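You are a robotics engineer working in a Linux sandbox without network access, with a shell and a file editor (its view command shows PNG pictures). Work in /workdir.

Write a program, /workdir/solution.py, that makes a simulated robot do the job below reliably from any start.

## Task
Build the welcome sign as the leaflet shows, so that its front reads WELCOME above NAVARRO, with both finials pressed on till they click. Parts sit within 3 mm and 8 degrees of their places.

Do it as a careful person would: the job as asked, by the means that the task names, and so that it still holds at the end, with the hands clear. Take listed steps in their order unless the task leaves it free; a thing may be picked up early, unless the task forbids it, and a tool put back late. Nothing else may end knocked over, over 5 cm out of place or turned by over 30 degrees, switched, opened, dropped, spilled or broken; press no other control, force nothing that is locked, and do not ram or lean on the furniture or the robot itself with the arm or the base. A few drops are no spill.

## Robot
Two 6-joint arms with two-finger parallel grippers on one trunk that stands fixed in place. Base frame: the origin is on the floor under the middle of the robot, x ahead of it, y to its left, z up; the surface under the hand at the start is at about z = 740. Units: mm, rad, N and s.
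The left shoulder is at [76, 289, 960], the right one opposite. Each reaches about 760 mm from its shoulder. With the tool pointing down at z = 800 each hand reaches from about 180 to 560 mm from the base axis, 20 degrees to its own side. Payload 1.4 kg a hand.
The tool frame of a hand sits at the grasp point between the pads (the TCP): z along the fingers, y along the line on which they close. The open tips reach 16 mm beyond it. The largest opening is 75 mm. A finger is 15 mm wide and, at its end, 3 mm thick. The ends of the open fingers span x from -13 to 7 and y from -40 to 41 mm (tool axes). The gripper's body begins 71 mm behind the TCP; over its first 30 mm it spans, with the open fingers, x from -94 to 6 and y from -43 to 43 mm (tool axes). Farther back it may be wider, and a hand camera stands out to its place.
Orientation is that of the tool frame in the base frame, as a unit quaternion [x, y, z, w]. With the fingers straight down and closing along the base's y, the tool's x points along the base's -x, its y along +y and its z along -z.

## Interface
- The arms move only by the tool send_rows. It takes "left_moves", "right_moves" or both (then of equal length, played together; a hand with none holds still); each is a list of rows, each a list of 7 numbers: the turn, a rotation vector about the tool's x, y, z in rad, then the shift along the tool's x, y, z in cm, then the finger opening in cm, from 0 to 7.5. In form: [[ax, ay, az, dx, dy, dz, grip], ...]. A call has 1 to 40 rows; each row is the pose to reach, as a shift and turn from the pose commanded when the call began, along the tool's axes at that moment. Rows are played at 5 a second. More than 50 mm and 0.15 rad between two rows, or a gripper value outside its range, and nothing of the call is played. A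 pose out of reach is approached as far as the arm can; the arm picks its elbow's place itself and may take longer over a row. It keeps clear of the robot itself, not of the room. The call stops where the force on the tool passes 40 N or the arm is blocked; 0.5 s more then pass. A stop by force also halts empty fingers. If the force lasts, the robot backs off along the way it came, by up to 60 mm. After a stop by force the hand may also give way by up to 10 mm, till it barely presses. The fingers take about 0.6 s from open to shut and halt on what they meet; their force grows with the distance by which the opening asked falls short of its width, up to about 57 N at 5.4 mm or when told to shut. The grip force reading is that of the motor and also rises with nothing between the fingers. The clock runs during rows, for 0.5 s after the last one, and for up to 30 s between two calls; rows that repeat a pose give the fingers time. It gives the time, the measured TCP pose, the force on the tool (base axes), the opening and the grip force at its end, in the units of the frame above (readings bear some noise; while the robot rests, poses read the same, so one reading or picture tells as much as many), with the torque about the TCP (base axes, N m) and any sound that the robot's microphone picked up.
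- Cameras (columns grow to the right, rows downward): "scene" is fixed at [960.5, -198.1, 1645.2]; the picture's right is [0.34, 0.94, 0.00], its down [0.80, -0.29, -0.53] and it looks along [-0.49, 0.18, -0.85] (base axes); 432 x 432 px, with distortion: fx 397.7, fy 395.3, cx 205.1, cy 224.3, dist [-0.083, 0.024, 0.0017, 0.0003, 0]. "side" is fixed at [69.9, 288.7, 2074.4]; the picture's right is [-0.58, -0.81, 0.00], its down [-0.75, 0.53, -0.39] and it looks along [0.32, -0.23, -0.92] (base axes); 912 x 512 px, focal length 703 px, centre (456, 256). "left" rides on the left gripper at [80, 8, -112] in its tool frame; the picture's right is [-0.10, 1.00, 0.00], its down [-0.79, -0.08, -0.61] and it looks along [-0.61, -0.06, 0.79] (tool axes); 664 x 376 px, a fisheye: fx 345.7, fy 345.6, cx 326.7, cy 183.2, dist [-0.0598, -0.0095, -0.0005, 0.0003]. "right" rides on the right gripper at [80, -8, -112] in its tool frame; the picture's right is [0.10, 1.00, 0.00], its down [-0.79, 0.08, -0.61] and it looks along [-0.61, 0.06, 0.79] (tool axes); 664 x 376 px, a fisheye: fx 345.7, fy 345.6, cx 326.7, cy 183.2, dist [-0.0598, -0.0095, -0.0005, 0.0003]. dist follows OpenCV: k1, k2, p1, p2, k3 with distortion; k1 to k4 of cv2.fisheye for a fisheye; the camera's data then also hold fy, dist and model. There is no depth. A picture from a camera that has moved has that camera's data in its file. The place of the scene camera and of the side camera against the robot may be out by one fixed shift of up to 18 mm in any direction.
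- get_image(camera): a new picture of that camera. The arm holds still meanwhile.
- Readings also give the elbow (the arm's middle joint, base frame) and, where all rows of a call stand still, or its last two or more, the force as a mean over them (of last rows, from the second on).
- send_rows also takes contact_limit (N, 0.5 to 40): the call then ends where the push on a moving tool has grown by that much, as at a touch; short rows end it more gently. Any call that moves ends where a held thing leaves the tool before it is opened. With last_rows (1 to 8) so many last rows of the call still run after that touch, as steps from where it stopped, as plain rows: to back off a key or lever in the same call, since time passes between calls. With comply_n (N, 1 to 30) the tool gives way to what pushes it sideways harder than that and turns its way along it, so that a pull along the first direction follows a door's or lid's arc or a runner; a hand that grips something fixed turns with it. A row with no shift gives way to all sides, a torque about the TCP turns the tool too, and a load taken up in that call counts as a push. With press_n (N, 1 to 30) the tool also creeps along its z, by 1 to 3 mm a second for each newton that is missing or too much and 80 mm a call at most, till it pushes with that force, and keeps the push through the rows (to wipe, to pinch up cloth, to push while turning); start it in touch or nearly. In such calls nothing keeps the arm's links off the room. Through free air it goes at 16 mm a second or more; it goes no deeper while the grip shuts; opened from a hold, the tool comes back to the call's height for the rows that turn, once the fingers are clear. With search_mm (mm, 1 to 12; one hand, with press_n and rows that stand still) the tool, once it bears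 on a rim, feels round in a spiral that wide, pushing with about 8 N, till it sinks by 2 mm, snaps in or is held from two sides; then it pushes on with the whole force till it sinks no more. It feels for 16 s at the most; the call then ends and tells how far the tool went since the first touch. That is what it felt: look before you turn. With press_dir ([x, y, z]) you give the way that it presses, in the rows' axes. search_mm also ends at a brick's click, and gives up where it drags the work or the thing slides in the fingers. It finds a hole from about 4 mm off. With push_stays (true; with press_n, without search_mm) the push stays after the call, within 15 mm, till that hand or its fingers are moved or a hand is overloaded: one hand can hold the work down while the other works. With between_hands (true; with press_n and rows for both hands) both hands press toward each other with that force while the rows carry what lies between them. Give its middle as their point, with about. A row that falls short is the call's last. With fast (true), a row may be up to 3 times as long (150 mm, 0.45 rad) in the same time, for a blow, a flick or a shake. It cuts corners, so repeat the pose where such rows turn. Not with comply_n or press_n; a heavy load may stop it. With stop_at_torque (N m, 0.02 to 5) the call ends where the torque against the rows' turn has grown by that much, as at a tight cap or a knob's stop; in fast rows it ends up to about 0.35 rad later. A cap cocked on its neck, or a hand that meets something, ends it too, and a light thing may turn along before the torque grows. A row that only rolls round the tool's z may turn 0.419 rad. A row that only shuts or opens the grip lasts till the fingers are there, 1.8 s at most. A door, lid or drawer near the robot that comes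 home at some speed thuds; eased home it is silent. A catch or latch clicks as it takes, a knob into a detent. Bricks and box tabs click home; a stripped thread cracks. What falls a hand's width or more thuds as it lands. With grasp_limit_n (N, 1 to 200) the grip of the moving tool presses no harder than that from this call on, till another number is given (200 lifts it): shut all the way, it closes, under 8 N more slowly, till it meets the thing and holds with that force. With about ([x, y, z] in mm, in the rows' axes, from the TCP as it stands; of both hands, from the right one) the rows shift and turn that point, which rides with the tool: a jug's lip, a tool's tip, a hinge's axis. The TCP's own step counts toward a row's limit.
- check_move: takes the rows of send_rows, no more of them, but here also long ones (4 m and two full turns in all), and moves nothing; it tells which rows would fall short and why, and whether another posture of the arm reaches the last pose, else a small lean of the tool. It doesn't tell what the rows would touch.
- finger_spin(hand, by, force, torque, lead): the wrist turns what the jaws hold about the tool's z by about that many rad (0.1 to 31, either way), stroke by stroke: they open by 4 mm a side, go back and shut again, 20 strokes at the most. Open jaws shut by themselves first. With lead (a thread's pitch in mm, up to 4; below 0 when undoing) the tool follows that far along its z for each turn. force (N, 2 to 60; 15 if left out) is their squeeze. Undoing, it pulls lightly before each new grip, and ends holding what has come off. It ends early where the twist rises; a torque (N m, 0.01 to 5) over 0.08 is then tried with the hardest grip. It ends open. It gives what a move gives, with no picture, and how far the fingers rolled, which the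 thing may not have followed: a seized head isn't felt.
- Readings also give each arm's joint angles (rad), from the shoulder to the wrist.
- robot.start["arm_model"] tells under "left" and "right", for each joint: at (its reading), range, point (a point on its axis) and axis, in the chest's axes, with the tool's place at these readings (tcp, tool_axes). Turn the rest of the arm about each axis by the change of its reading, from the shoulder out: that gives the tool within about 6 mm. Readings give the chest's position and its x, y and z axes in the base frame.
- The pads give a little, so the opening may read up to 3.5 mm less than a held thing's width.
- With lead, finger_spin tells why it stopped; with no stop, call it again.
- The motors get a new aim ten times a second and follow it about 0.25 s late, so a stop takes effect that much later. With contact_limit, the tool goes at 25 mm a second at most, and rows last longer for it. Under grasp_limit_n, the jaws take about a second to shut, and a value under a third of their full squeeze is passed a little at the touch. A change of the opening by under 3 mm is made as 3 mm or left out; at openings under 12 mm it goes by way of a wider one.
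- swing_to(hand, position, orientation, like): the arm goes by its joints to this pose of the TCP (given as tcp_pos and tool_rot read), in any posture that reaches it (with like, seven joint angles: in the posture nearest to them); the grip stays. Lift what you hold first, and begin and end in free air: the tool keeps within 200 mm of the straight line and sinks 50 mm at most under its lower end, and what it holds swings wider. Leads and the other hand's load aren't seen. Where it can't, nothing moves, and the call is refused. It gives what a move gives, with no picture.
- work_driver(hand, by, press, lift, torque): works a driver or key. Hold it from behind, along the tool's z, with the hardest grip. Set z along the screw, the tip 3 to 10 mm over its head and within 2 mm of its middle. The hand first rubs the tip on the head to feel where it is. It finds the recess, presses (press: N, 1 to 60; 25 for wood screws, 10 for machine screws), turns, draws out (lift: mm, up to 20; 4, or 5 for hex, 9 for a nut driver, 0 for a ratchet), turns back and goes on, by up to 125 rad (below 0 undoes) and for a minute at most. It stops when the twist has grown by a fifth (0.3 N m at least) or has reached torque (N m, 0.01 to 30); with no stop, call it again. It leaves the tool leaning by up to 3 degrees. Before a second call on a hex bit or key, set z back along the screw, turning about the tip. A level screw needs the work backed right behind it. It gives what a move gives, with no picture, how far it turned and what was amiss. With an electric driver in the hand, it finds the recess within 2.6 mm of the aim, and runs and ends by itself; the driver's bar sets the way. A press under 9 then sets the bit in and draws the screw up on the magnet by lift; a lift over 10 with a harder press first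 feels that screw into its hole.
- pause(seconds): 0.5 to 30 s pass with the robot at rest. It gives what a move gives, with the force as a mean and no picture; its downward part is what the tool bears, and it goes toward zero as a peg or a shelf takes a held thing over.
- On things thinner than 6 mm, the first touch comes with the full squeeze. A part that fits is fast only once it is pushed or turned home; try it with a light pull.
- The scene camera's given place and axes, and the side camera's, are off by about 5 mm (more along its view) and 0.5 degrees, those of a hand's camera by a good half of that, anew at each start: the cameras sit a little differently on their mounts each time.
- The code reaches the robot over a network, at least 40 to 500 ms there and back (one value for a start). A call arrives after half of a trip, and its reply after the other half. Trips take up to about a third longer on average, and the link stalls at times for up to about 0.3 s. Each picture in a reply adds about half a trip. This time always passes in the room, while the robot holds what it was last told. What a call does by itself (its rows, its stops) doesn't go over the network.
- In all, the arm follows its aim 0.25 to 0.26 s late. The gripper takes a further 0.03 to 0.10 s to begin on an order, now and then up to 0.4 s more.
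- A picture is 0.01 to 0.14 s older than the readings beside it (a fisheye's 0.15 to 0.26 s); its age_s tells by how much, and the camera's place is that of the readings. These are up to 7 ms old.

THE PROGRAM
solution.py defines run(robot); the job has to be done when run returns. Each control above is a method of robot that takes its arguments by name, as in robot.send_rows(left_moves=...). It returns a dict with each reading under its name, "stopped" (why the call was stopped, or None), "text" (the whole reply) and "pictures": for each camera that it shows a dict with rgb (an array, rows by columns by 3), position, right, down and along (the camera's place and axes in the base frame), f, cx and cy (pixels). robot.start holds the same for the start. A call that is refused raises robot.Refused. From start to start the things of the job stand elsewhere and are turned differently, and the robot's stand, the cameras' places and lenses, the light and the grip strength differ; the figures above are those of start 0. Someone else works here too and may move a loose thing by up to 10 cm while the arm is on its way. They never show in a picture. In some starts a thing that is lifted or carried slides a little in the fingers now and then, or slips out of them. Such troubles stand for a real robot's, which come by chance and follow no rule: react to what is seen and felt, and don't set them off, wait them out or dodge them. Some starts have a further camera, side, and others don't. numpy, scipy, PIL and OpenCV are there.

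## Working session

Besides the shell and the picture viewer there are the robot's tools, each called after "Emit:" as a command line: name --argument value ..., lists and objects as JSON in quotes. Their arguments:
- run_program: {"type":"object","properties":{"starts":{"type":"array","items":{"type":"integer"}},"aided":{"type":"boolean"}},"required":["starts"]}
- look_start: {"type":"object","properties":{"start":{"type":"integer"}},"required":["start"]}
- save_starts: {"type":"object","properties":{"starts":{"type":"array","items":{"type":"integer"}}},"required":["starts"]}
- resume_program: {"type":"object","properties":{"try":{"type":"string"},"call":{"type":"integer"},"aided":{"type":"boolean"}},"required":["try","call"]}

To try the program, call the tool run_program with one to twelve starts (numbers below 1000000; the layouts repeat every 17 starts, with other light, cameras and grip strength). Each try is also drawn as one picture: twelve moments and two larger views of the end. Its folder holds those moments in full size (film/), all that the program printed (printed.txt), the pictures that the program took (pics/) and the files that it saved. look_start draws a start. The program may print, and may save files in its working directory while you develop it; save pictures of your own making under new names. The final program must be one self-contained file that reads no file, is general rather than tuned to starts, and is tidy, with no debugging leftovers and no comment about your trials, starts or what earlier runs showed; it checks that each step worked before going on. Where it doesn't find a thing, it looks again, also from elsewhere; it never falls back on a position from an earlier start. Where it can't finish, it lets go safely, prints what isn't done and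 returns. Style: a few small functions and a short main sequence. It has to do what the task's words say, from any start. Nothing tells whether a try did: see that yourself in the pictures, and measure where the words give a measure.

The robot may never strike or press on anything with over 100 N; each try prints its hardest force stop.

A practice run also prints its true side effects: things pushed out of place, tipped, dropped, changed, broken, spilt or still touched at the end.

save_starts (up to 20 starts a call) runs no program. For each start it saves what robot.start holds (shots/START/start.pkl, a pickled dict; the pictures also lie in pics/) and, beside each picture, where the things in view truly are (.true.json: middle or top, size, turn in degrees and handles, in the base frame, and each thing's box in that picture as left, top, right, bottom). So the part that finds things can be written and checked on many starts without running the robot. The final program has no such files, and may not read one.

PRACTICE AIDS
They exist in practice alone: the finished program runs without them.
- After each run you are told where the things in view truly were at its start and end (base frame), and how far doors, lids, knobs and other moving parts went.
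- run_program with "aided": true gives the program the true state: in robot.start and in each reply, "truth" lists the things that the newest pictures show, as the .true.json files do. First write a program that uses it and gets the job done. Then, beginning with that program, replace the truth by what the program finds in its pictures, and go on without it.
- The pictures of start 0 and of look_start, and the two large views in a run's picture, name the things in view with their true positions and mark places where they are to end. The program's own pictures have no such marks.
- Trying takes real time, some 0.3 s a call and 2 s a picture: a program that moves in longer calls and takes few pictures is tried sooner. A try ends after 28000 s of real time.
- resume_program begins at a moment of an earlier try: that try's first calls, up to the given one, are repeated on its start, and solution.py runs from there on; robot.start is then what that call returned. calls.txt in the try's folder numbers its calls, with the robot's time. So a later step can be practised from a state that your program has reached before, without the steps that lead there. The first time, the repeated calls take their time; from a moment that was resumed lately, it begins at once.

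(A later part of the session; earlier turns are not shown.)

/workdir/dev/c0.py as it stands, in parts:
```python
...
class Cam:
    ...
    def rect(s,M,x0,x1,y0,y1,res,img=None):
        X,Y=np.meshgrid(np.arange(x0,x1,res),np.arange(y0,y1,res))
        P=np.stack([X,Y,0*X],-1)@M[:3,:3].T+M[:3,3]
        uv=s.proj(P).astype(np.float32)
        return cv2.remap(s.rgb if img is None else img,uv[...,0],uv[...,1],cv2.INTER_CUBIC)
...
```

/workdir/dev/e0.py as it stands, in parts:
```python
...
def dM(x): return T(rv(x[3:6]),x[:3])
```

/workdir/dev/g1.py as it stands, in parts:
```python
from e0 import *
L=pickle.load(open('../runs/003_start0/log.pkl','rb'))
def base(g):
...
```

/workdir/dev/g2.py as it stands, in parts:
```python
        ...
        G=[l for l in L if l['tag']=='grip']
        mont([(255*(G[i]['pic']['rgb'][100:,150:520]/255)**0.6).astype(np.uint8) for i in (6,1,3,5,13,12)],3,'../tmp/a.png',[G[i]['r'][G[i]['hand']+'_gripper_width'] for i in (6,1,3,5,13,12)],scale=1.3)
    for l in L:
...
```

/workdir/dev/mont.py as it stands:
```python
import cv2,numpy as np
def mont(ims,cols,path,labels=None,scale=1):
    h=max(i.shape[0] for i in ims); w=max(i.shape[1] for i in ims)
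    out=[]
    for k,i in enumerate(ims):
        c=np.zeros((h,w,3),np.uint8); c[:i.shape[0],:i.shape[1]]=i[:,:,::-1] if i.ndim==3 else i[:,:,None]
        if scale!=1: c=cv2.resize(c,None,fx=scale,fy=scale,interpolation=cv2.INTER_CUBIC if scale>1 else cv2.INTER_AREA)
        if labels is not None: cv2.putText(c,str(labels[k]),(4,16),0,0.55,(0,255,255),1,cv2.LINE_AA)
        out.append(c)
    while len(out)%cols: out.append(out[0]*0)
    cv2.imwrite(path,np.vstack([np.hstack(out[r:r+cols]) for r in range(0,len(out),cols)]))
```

View /workdir/tmp/a.png

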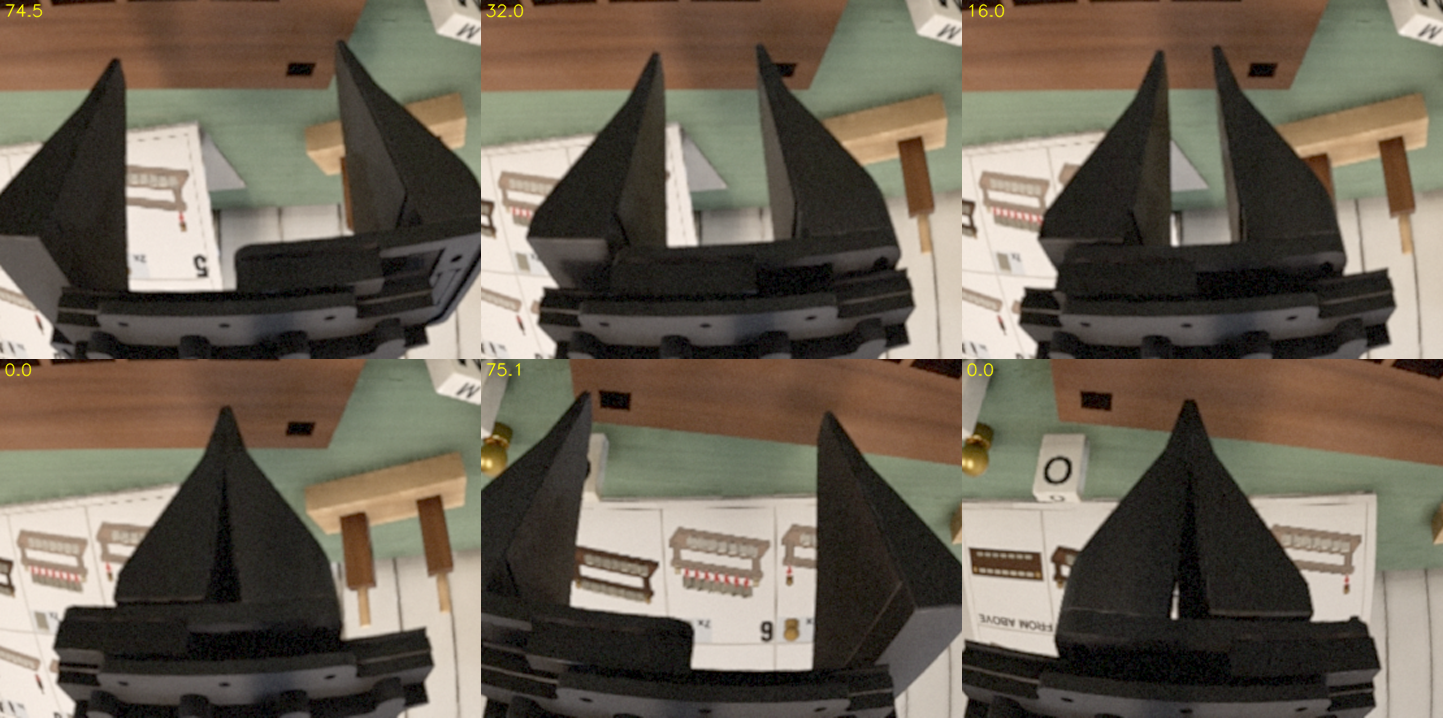

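```bash
cd /workdir/dev; cat > g3.py <<'EOF'
from g1 import *
J=[0,1,3,4,5,6]
def grav(k,q):
    M,Jm,P=k.fk(q,True); A=Jm[3:].T
    # lumped masses: upper arm, forearm, wrist, gripper
    pts=[((P[1]+P[2])/2,1.4,1),((P[2]+P[3])/2,1.0,2),((P[3]+P[4])/2,0.45,3),(ap(M,[-44,0,-150]),0.4,4),(ap(M,[-40,0,-90]),0.6,5)]
    tau=np.zeros(6)
    for p,m,last in pts:
        for j in range(last+1): tau[j]+=A[j]@np.cross(p-P[j],[0,0,-9.81*m])/1000
    return tau
for run_ in ('004_start2','004_start8'):
    s,L,M0=pickle.load(open(f'../tmp/{run_}.pkl','rb'))
    K={h:Kin(s,h) for h in('left','right')}
    V=[]; prev={}
    for l in L:
        h=l['hand']; q=np.array(l['r'][h+'_joint angles'])[J]
        if l['tag']=='cal':
            c=Cam(l['pic']); Tt=T(Rot.from_quat(l['r'][h+'_tool_rot']).as_matrix(),l['r'][h+'_tcp_pos'])
            V.append(dict(h=h,q=q,c=c,obs=np.linalg.inv(l['fit']['M'])@c.pose,tau=grav(K[h],q),dq=np.sign(q-prev.get(h,q)),mount=np.linalg.inv(Tt)@c.pose,fk=K[h].fk(q),Tt=Tt))
        prev[h]=q
    print(run_,'fk err',np.abs([v['fk'][:3,3]-v['Tt'][:3,3] for v in V]).max(0), np.mean([v['mount'] for v in V[:36]],0)[:3].round(4).tolist())
    for name,use in (('off',(1,0,0,0)),('off+sag',(1,1,0,0)),('off+sag+bl',(1,1,1,0)),('off+sag+bl+gbl',(1,1,1,1))):
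        def err(x):
            out=[]
            B=M0@T(Rz(x[2]),[x[0],x[1],0])
            for v in V:
                y=x[3+30*(v['h']=='right'):][:30]
                dq=np.radians(y[:6]+use[1]*y[6:12]*v['tau']+use[2]*y[12:18]*v['dq']*(np.abs(v['tau'])<0.1)+use[3]*y[24:30]*np.tanh(v['tau']/0.05))
                Tt=K[v['h']].fk(v['q']+dq)@np.linalg.inv(v['fk'])@v['Tt']
                C=Tt@v['mount']@dM(y[18:24]*[1,1,1,.01745,.01745,.01745])
                E=C@np.linalg.inv(B@v['obs']); p=Tt[:3,3]
                out.append(np.r_[ap(E,p)-p,np.degrees(Rot.from_matrix(E[:3,:3]).as_rotvec())])
            return np.array(out)
        sig=np.r_[1,1,0.5,np.tile(np.r_[[3]*6,[1]*6,[.5]*6,3,3,3,.4,.4,.4,[.5]*6],2)]
        r=least_squares(lambda x:np.r_[(err(x)/[1,1,1,.25,.25,.25]).ravel(),x/sig],np.zeros(63),loss='soft_l1',max_nfev=6)
        e=err(r.x); print(name,'rms',np.sqrt((e**2).mean(0)),'mad',np.median(np.abs(e),0)*1.48)
        if name!='off':
          if name!='off+sag':
            for a in (0,1): y=r.x[3+30*a:][:30]; print('  off',y[:6],'sag',y[6:12],'bl',y[12:18],'mnt',y[18:24],'gbl',y[24:30])
    print(np.array([v['tau'] for v in V]).min(0),np.array([v['tau'] for v in V]).max(0))
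EOF
time python3 g3.py
```

```text
004_start2 fk err [0.51 0.77 0.65] [[-0.0966, -0.7873, -0.609, 79.9403], [0.9953, -0.0762, -0.0593, 7.4757], [0.0003, -0.6119, 0.791, -111.7175]]
off rms [1.52 1.78 1.02 0.18 0.24 0.22] mad [1.54 1.83 0.98 0.18 0.19 0.21]
off+sag rms [2.5  2.71 2.05 0.56 0.47 1.9 ] mad [2.83 3.37 2.01 0.74 0.51 2.25]
off+sag+bl rms [2.48 2.65 1.95 0.62 0.49 2.11] mad [2.83 3.19 1.96 0.92 0.49 2.51]
  off [-0.05 -0.03  0.01  0.04  0.06  0.13] sag [ 0.   -0.07  0.07  0.02  0.    0.  ] bl [ 0.05 -0.   -0.   -0.01  0.    0.02] mnt [-0.01 -0.   -0.02 -0.01  0.05 -0.09] gbl [-0.  0. -0. -0.  0.  0.]
  off [ 0.04  0.01 -0.03 -0.1  -0.08  0.01] sag [-0.    0.08 -0.17 -0.03 -0.    0.  ] bl [-0.07 -0.   -0.   -0.01  0.02 -0.  ] mnt [ 0.01  0.    0.03 -0.05  0.05  0.03] gbl [0. 0. 0. 0. 0. 0.]
off+sag+bl+gbl rms [2.47 2.65 1.86 0.61 0.49 2.11] mad [2.77 3.2  1.92 0.88 0.5  2.52]
  off [-0.05 -0.03  0.01  0.03  0.06  0.13] sag [-0.   -0.07  0.06  0.02  0.    0.  ] bl [ 0.05 -0.   -0.   -0.01  0.01  0.02] mnt [-0.01 -0.   -0.02 -0.01  0.05 -0.09] gbl [ 0.   -0.03  0.01  0.04  0.    0.  ]
  off [ 0.04  0.01 -0.03 -0.1  -0.08  0.01] sag [ 0.    0.08 -0.15 -0.03 -0.    0.  ] bl [-0.07  0.    0.   -0.01  0.02 -0.  ] mnt [ 0.01  0.    0.03 -0.05  0.05  0.03] gbl [ 0.    0.01 -0.03 -0.09 -0.01  0.  ]
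[ 0.    4.25  4.78 -0.03 -0.25 -0.  ] [ 0.   12.37  5.26  0.73  0.23  0.  ]
004_start8 fk err [0.73 0.73 0.74] [[-0.0981, -0.7867, -0.6095, 80.3929], [0.9952, -0.0774, -0.0602, 7.7122], [0.0002, -0.6125, 0.7905, -111.8489]]
off rms [5.06 9.02 4.74 0.39 0.82 0.38] mad [3.04 2.46 1.85 0.29 0.6  0.16]
off+sag rms [7.75 8.36 4.79 0.65 1.73 1.11] mad [9.86 6.7  2.79 0.84 2.17 0.93]
off+sag+bl rms [7.72 8.28 4.79 0.65 1.74 1.11] mad [10.06  6.39  2.77  0.83  2.18  0.92]
  off [-0.04  0.01  0.01  0.03 -0.03 -0.06] sag [-0.    0.08  0.06  0.01 -0.    0.  ] bl [ 0.03 -0.    0.   -0.   -0.01 -0.01] mnt [ 0.01 -0.   -0.01  0.01 -0.04  0.01] gbl [-0.  0.  0. -0.  0.  0.]
  off [ 0.14 -0.02 -0.01 -0.03 -0.08 -0.02] sag [-0.   -0.06 -0.03 -0.02  0.    0.  ] bl [ 0.05 -0.   -0.   -0.    0.01  0.01] mnt [ 0.01 -0.01 -0.01 -0.04  0.08 -0.  ] gbl [0. 0. 0. 0. 0. 0.]
off+sag+bl+gbl rms [7.77 8.27 4.77 0.64 1.72 1.11] mad [10.26  6.37  2.73  0.82  2.13  0.91]
  off [-0.04  0.01  0.01  0.03 -0.03 -0.06] sag [-0.    0.08  0.05  0.01 -0.    0.  ] bl [ 0.03  0.   -0.   -0.   -0.01 -0.01] mnt [ 0.01 -0.   -0.01  0.01 -0.04  0.01] gbl [-0.    0.01  0.01  0.03 -0.01  0.  ]
  off [ 0.14 -0.02 -0.01 -0.03 -0.07 -0.02] sag [ 0.   -0.05 -0.03 -0.01  0.    0.  ] bl [ 0.05  0.    0.   -0.    0.01  0.01] mnt [ 0.01 -0.01 -0.01 -0.04  0.07 -0.  ] gbl [ 0.   -0.02 -0.01 -0.03  0.03  0.  ]
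[ 0.    6.84  4.83  0.05 -0.23 -0.  ] [ 0.   12.96  5.44  0.89  0.23  0.  ]
real	0m33.407s
user	0m36.264s
sys	0m0.196s
```

```bash
cd /workdir/dev; python3 - <<'EOF'
s=open('g3.py').read()
s=s.replace("""        r=least_squares(lambda x:np.r_[(err(x)/[1,1,1,.25,.25,.25]).ravel(),x/sig],np.zeros(63),loss='soft_l1',max_nfev=6)
        e=err(r.x)""","""        x=np.zeros(63); f=lambda x:(err(x)/[1,1,1,.2,.2,.2]).ravel()
        for it in range(3):
            e=f(x); Jx=np.array([(f(x+1e-3*d)-e)/1e-3 for d in np.eye(63)]).T; d=np.zeros(63)
            for k in range(10):
                rr=(e+Jx@d).reshape(-1,6); w=np.repeat(1/(1+(rr**2).mean(1)/4),6) if k or it else np.ones(len(e))
                d=-np.linalg.solve(Jx.T@(Jx*w[:,None])+np.diag(sig**-2.),Jx.T@(w*e)+x/sig**2)
            x=x+d
        class r: pass
        r.x=x
        e=err(r.x)""")
open('g3.py','w').write(s)
EOF
time python3 g3.py
```

```text
004_start2 fk err [0.51 0.77 0.65] [[-0.0966, -0.7873, -0.609, 79.9403], [0.9953, -0.0762, -0.0593, 7.4757], [0.0003, -0.6119, 0.791, -111.7175]]
off rms [0.89 0.89 0.83 0.16 0.21 0.19] mad [0.78 0.93 0.6  0.17 0.18 0.15]
off+sag rms [0.88 0.86 0.74 0.15 0.18 0.19] mad [0.68 0.81 0.68 0.13 0.14 0.16]
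off+sag+bl rms [0.89 0.83 0.74 0.15 0.18 0.18] mad [0.78 0.79 0.66 0.12 0.16 0.13]
  off [-0.13 -0.51 -0.61 -0.27  0.62  3.29] sag [0.   0.03 0.18 0.22 0.81 0.01] bl [-0.01  0.    0.   -0.02 -0.03 -0.03] mnt [ 1.07  1.4  -4.42 -0.15  0.09 -0.07] gbl [0. 0. 0. 0. 0. 0.]
  off [-0.14 -1.1   0.33 -0.88 -0.66 -0.3 ] sag [0.   0.08 0.02 0.62 1.05 0.03] bl [-0.04  0.    0.   -0.02 -0.03 -0.  ] mnt [ 0.97  0.65  7.12 -0.19 -0.01 -0.05] gbl [0. 0. 0. 0. 0. 0.]
off+sag+bl+gbl rms [0.91 0.82 0.74 0.15 0.17 0.18] mad [0.74 0.78 0.66 0.12 0.16 0.13]
  off [-0.13 -0.49 -0.61 -0.44  0.62  3.29] sag [0.   0.03 0.18 0.2  0.89 0.01] bl [-0.01  0.    0.    0.01 -0.03 -0.03] mnt [ 1.07  1.4  -4.43 -0.15  0.09 -0.07] gbl [ 0.   -0.01 -0.02  0.17 -0.02  0.06]
  off [-0.14 -1.07  0.27 -1.04 -0.66 -0.3 ] sag [0.   0.08 0.03 0.58 0.96 0.02] bl [-0.04  0.    0.    0.06 -0.03 -0.  ] mnt [ 1.    0.66  7.11 -0.18 -0.   -0.05] gbl [ 0.   -0.03  0.01  0.17  0.01  0.12]
[ 0.    4.25  4.78 -0.03 -0.25 -0.  ] [ 0.   12.37  5.26  0.73  0.23  0.  ]
004_start8 fk err [0.73 0.73 0.74] [[-0.0981, -0.7867, -0.6095, 80.3929], [0.9952, -0.0774, -0.0602, 7.7122], [0.0002, -0.6125, 0.7905, -111.8489]]
off rms [4.65 8.32 4.52 0.31 0.6  0.39] mad [0.92 1.03 1.43 0.13 0.18 0.15]
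off+sag rms [4.65 8.29 4.49 0.32 0.58 0.38] mad [0.82 1.04 0.76 0.13 0.2  0.14]
off+sag+bl rms [4.66 8.37 4.49 0.32 0.58 0.4 ] mad [0.78 0.98 0.77 0.16 0.18 0.12]
  off [-1.4   2.69 -4.01  3.19 -1.41 -1.84] sag [ 0.   -0.07  0.38  0.02  0.18  0.04] bl [-0.06  0.    0.    0.04 -0.09 -0.09] mnt [ 0.96 -1.16  0.53 -0.07 -0.05 -0.05] gbl [0. 0. 0. 0. 0. 0.]
  off [ 0.51 -1.76  1.85 -1.58 -0.74 -0.49] sag [ 0.    0.12 -0.25  0.64  0.6   0.02] bl [ 0.02  0.    0.   -0.08 -0.04  0.04] mnt [ 3.4  -2.08 -6.66 -0.41 -0.02 -0.17] gbl [0. 0. 0. 0. 0. 0.]
off+sag+bl+gbl rms [4.67 8.37 4.49 0.32 0.58 0.4 ] mad [0.83 1.   0.77 0.15 0.17 0.12]
  off [-1.4   2.61 -3.93  3.03 -1.41 -1.85] sag [ 0.   -0.07  0.38  0.02  0.04  0.03] bl [-0.06  0.    0.    0.05 -0.09 -0.09] mnt [ 0.96 -1.19  0.56 -0.08 -0.05 -0.05] gbl [ 0.    0.07 -0.11  0.18  0.02  0.16]
  off [ 0.51 -1.72  1.82 -1.54 -0.74 -0.48] sag [ 0.    0.12 -0.26  0.64  0.43  0.01] bl [ 0.02  0.    0.   -0.09 -0.03  0.04] mnt [ 3.4  -2.11 -6.63 -0.41 -0.02 -0.17] gbl [ 0.   -0.05  0.05 -0.03  0.03  0.07]
[ 0.    6.84  4.83  0.05 -0.23 -0.  ] [ 0.   12.96  5.44  0.89  0.23  0.  ]
real	0m21.485s
user	0m23.317s
sys	0m0.214s
```

```bash
cd /workdir
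cd dev; cat > t2.py <<'EOF'
from e0 import *
mn={('004_start2','left'):[1.07,1.4,-4.42,-0.15,0.09,-0.07],('004_start2','right'):[0.97,0.65,7.12,-0.19,-0.01,-0.05],('004_start8','left'):[0.96,-1.16,0.53,-0.07,-0.05,-0.05],('004_start8','right'):[3.4,-2.08,-6.66,-0.41,-0.02,-0.17]}
ims=[]
for run_ in ('004_start2','004_start8'):
    s,L,M0=pickle.load(open(f'../tmp/{run_}.pkl','rb'))
    for h in('left','right'):
        G=[l for l in L if l['tag']=='grip' and l['hand']==h]
        for l in (G[-1],G[1],G[-2]):
            c=Cam(l['pic']); Tt=T(Rot.from_quat(l['r'][h+'_tool_rot']).as_matrix(),l['r'][h+'_tcp_pos'])
            c.pose=np.linalg.inv(Tt)@c.pose@dM(np.array(mn[run_,h])*[1,1,1,.01745,.01745,.01745])
            w=l['r'][h+'_gripper_width']
            im=(255*(c.rect(T(np.array([[0,0,1],[1,0,0],[0,1,0.]]),[0,0,0]),-55,55,-30,30,0.25)/255)**0.6).astype(np.uint8)
            for z in (0,16): cv2.line(im,(0,int((z+30)*4)),(440,int((z+30)*4)),(255,0,0),1)
            for y in (-w/2,w/2): cv2.line(im,(int((y+55)*4),0),(int((y+55)*4),240),(255,0,0),1)
            ims.append(im)
mont(ims,3,'../tmp/a.png')
L=pickle.load(open('../runs/003_start0/log.pkl','rb'))
mont([L[11]['pic']['rgb'][0:220,200:440][::-1,::-1],L[21]['pic']['rgb'][0:120,230:440][::-1,::-1].repeat(2,0).repeat(2,1)[:220,:240],L[20]['pic']['rgb'][0:220,200:440][::-1,::-1]],3,'../tmp/b.png',scale=2.2)
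EOF
python3 t2.py
```

```text
(no output)
```

View /workdir/tmp/a.png

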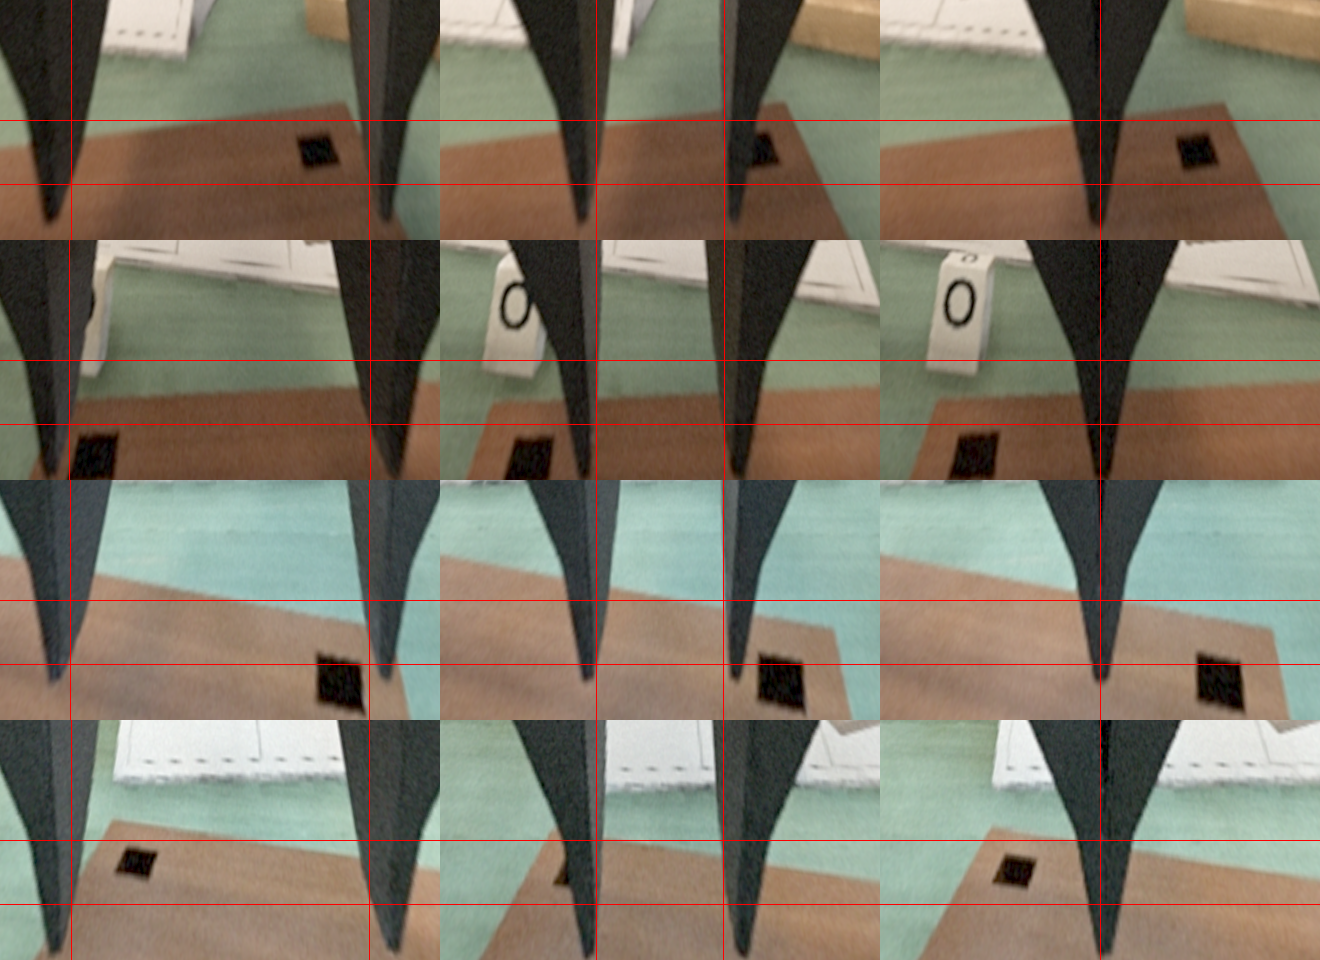

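View /workdir/tmp/b.png

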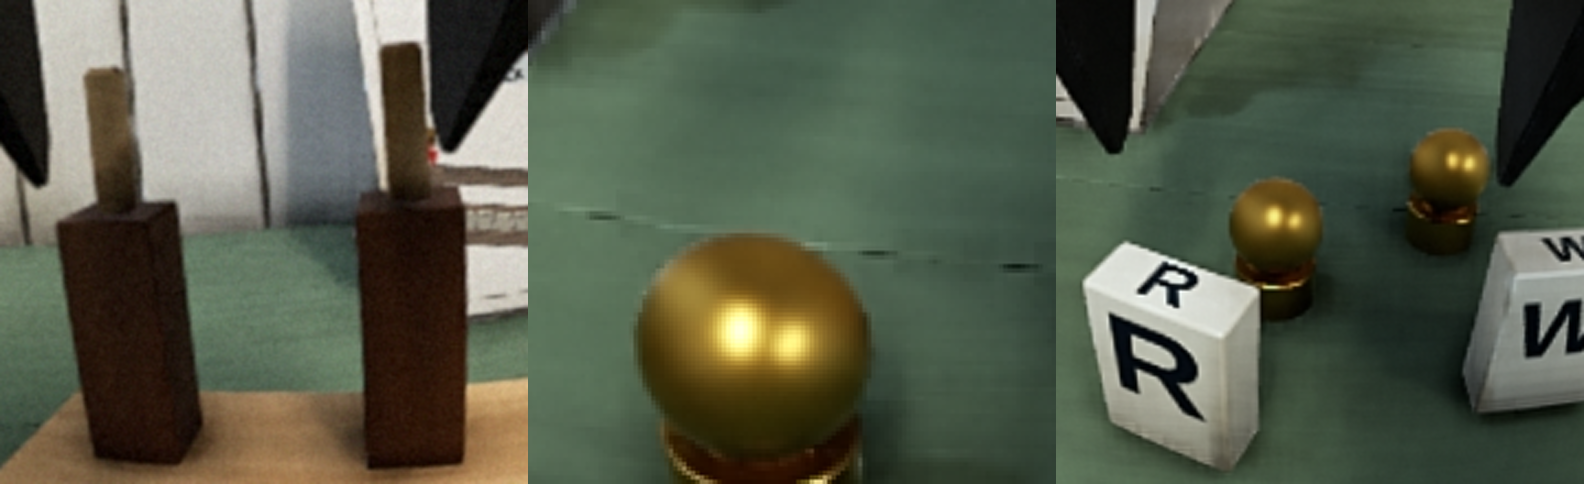

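```bash
cd /workdir
cd dev; cat > t3.py <<'EOF'
from c0 import *
ims=[];H=[]
for i in range(17):
    s=pickle.load(open(f'../shots/{i}/start.pkl','rb')); o=''
    for h in('left','right'):
        rgb=s['pictures'][h]['rgb']; f=cv2.GaussianBlur(rgb.astype(np.float32),(0,0),1)+3
        a=np.log(f[...,0]/f[...,1]);b=np.log(f[...,2]/f[...,1]);g=f[...,1]
        t=(a<-0.1)&(g>50); ta,tb,tg=np.median(a[t]),np.median(b[t]),np.median(g[t])
        w=(a>ta+0.12)&(a<ta+.5)&(b>tb-0.05)&(g>tg*1.1); wo=(a>ta+.5)&(g>30)
        noise=np.median(np.abs(rgb[...,1].astype(np.float32)-cv2.GaussianBlur(rgb[...,1].astype(np.float32),(0,0),1.5))[t])*1.48
        o+=f' | t {ta:.2f} {tb:.2f} {tg:3.0f} w {np.median(a[w]):5.2f} {np.median(b[w]):5.2f} {np.median(g[w]):3.0f} wood {np.median(a[wo]):.2f} {np.median(b[wo]):.2f} n {noise:.1f}'
        ims.append(rgb)
    print(i,o)
mont(ims[2:26],4,'../tmp/a.png',scale=0.5)
EOF
python3 t3.py
```

```text
0  | t -0.18 -0.24 113 w  0.02 -0.06 170 wood 0.47 -0.40 n 2.4 | t -0.21 -0.23 112 w -0.00 -0.05 172 wood 0.44 -0.38 n 1.2
1  | t -0.17 -0.26 116 w  0.03 -0.06 175 wood 0.48 -0.46 n 1.5 | t -0.19 -0.24 133 w  0.01 -0.05 203 wood 0.46 -0.43 n 2.3
2  | t -0.12 -0.30 101 w  0.10 -0.13 154 wood 0.56 -0.47 n 1.4 | t -0.12 -0.31  89 w  0.09 -0.12 140 wood 0.55 -0.46 n 1.6
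3  | t -0.13 -0.32 110 w  0.07 -0.13 165 wood 0.52 -0.49 n 1.3 | t -0.14 -0.31 111 w  0.05 -0.11 170 wood 0.52 -0.47 n 1.3
4  | t -0.15 -0.31 101 w  0.05 -0.13 157 wood 0.48 -0.44 n 2.0 | t -0.14 -0.32 118 w  0.05 -0.14 179 wood 0.46 -0.42 n 1.8
5  | t -0.16 -0.27 143 w  0.04 -0.09 191 wood 0.48 -0.46 n 2.2 | t -0.18 -0.24 146 w  0.01 -0.06 208 wood 0.43 -0.40 n 2.3
6  | t -0.29 -0.12 110 w -0.06  0.03 150 wood 0.37 -0.29 n 1.2 | t -0.24 -0.15 134 w -0.00 -0.00 212 wood 0.40 -0.30 n 2.6
7  | t -0.17 -0.21 105 w  0.04 -0.03 166 wood 0.50 -0.40 n 2.2 | t -0.15 -0.24 114 w  0.06 -0.06 166 wood 0.52 -0.42 n 1.9
8  | t -0.24 -0.10 163 w -0.03  0.01 207 wood 0.35 -0.31 n 2.5 | t -0.22 -0.15 174 w -0.01 -0.03 221 wood 0.35 -0.32 n 3.0
9  | t -0.12 -0.26 116 w  0.07 -0.07 180 wood 0.54 -0.44 n 1.1 | t -0.12 -0.30  87 w  0.09 -0.12 140 wood 0.60 -0.53 n 1.9
10  | t -0.18 -0.18 137 w  0.04 -0.03 180 wood 0.43 -0.34 n 1.4 | t -0.21 -0.19 124 w  0.02 -0.03 179 wood 0.39 -0.29 n 1.5
11  | t -0.17 -0.29  92 w  0.05 -0.12 135 wood 0.46 -0.41 n 1.4 | t -0.15 -0.31  82 w  0.08 -0.13 127 wood 0.51 -0.44 n 1.6
12  | t -0.23 -0.22 110 w  0.02 -0.05 161 wood 0.43 -0.38 n 1.7 | t -0.21 -0.23 113 w  0.03 -0.06 172 wood 0.43 -0.36 n 2.7
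13  | t -0.14 -0.26 139 w  0.04 -0.08 189 wood 0.46 -0.41 n 1.1 | t -0.14 -0.26 123 w  0.05 -0.08 182 wood 0.46 -0.37 n 1.1
14  | t -0.13 -0.31 124 w  0.08 -0.13 162 wood 0.53 -0.53 n 1.2 | t -0.17 -0.28 128 w  0.04 -0.09 190 wood 0.48 -0.45 n 1.4
15  | t -0.14 -0.27 105 w  0.06 -0.08 163 wood 0.54 -0.46 n 1.9 | t -0.12 -0.32  95 w  0.09 -0.12 164 wood 0.60 -0.55 n 1.3
16  | t -0.17 -0.18 142 w  0.04 -0.04 193 wood 0.43 -0.36 n 2.0 | t -0.18 -0.18 170 w  0.03 -0.04 218 wood 0.41 -0.34 n 1.2
```

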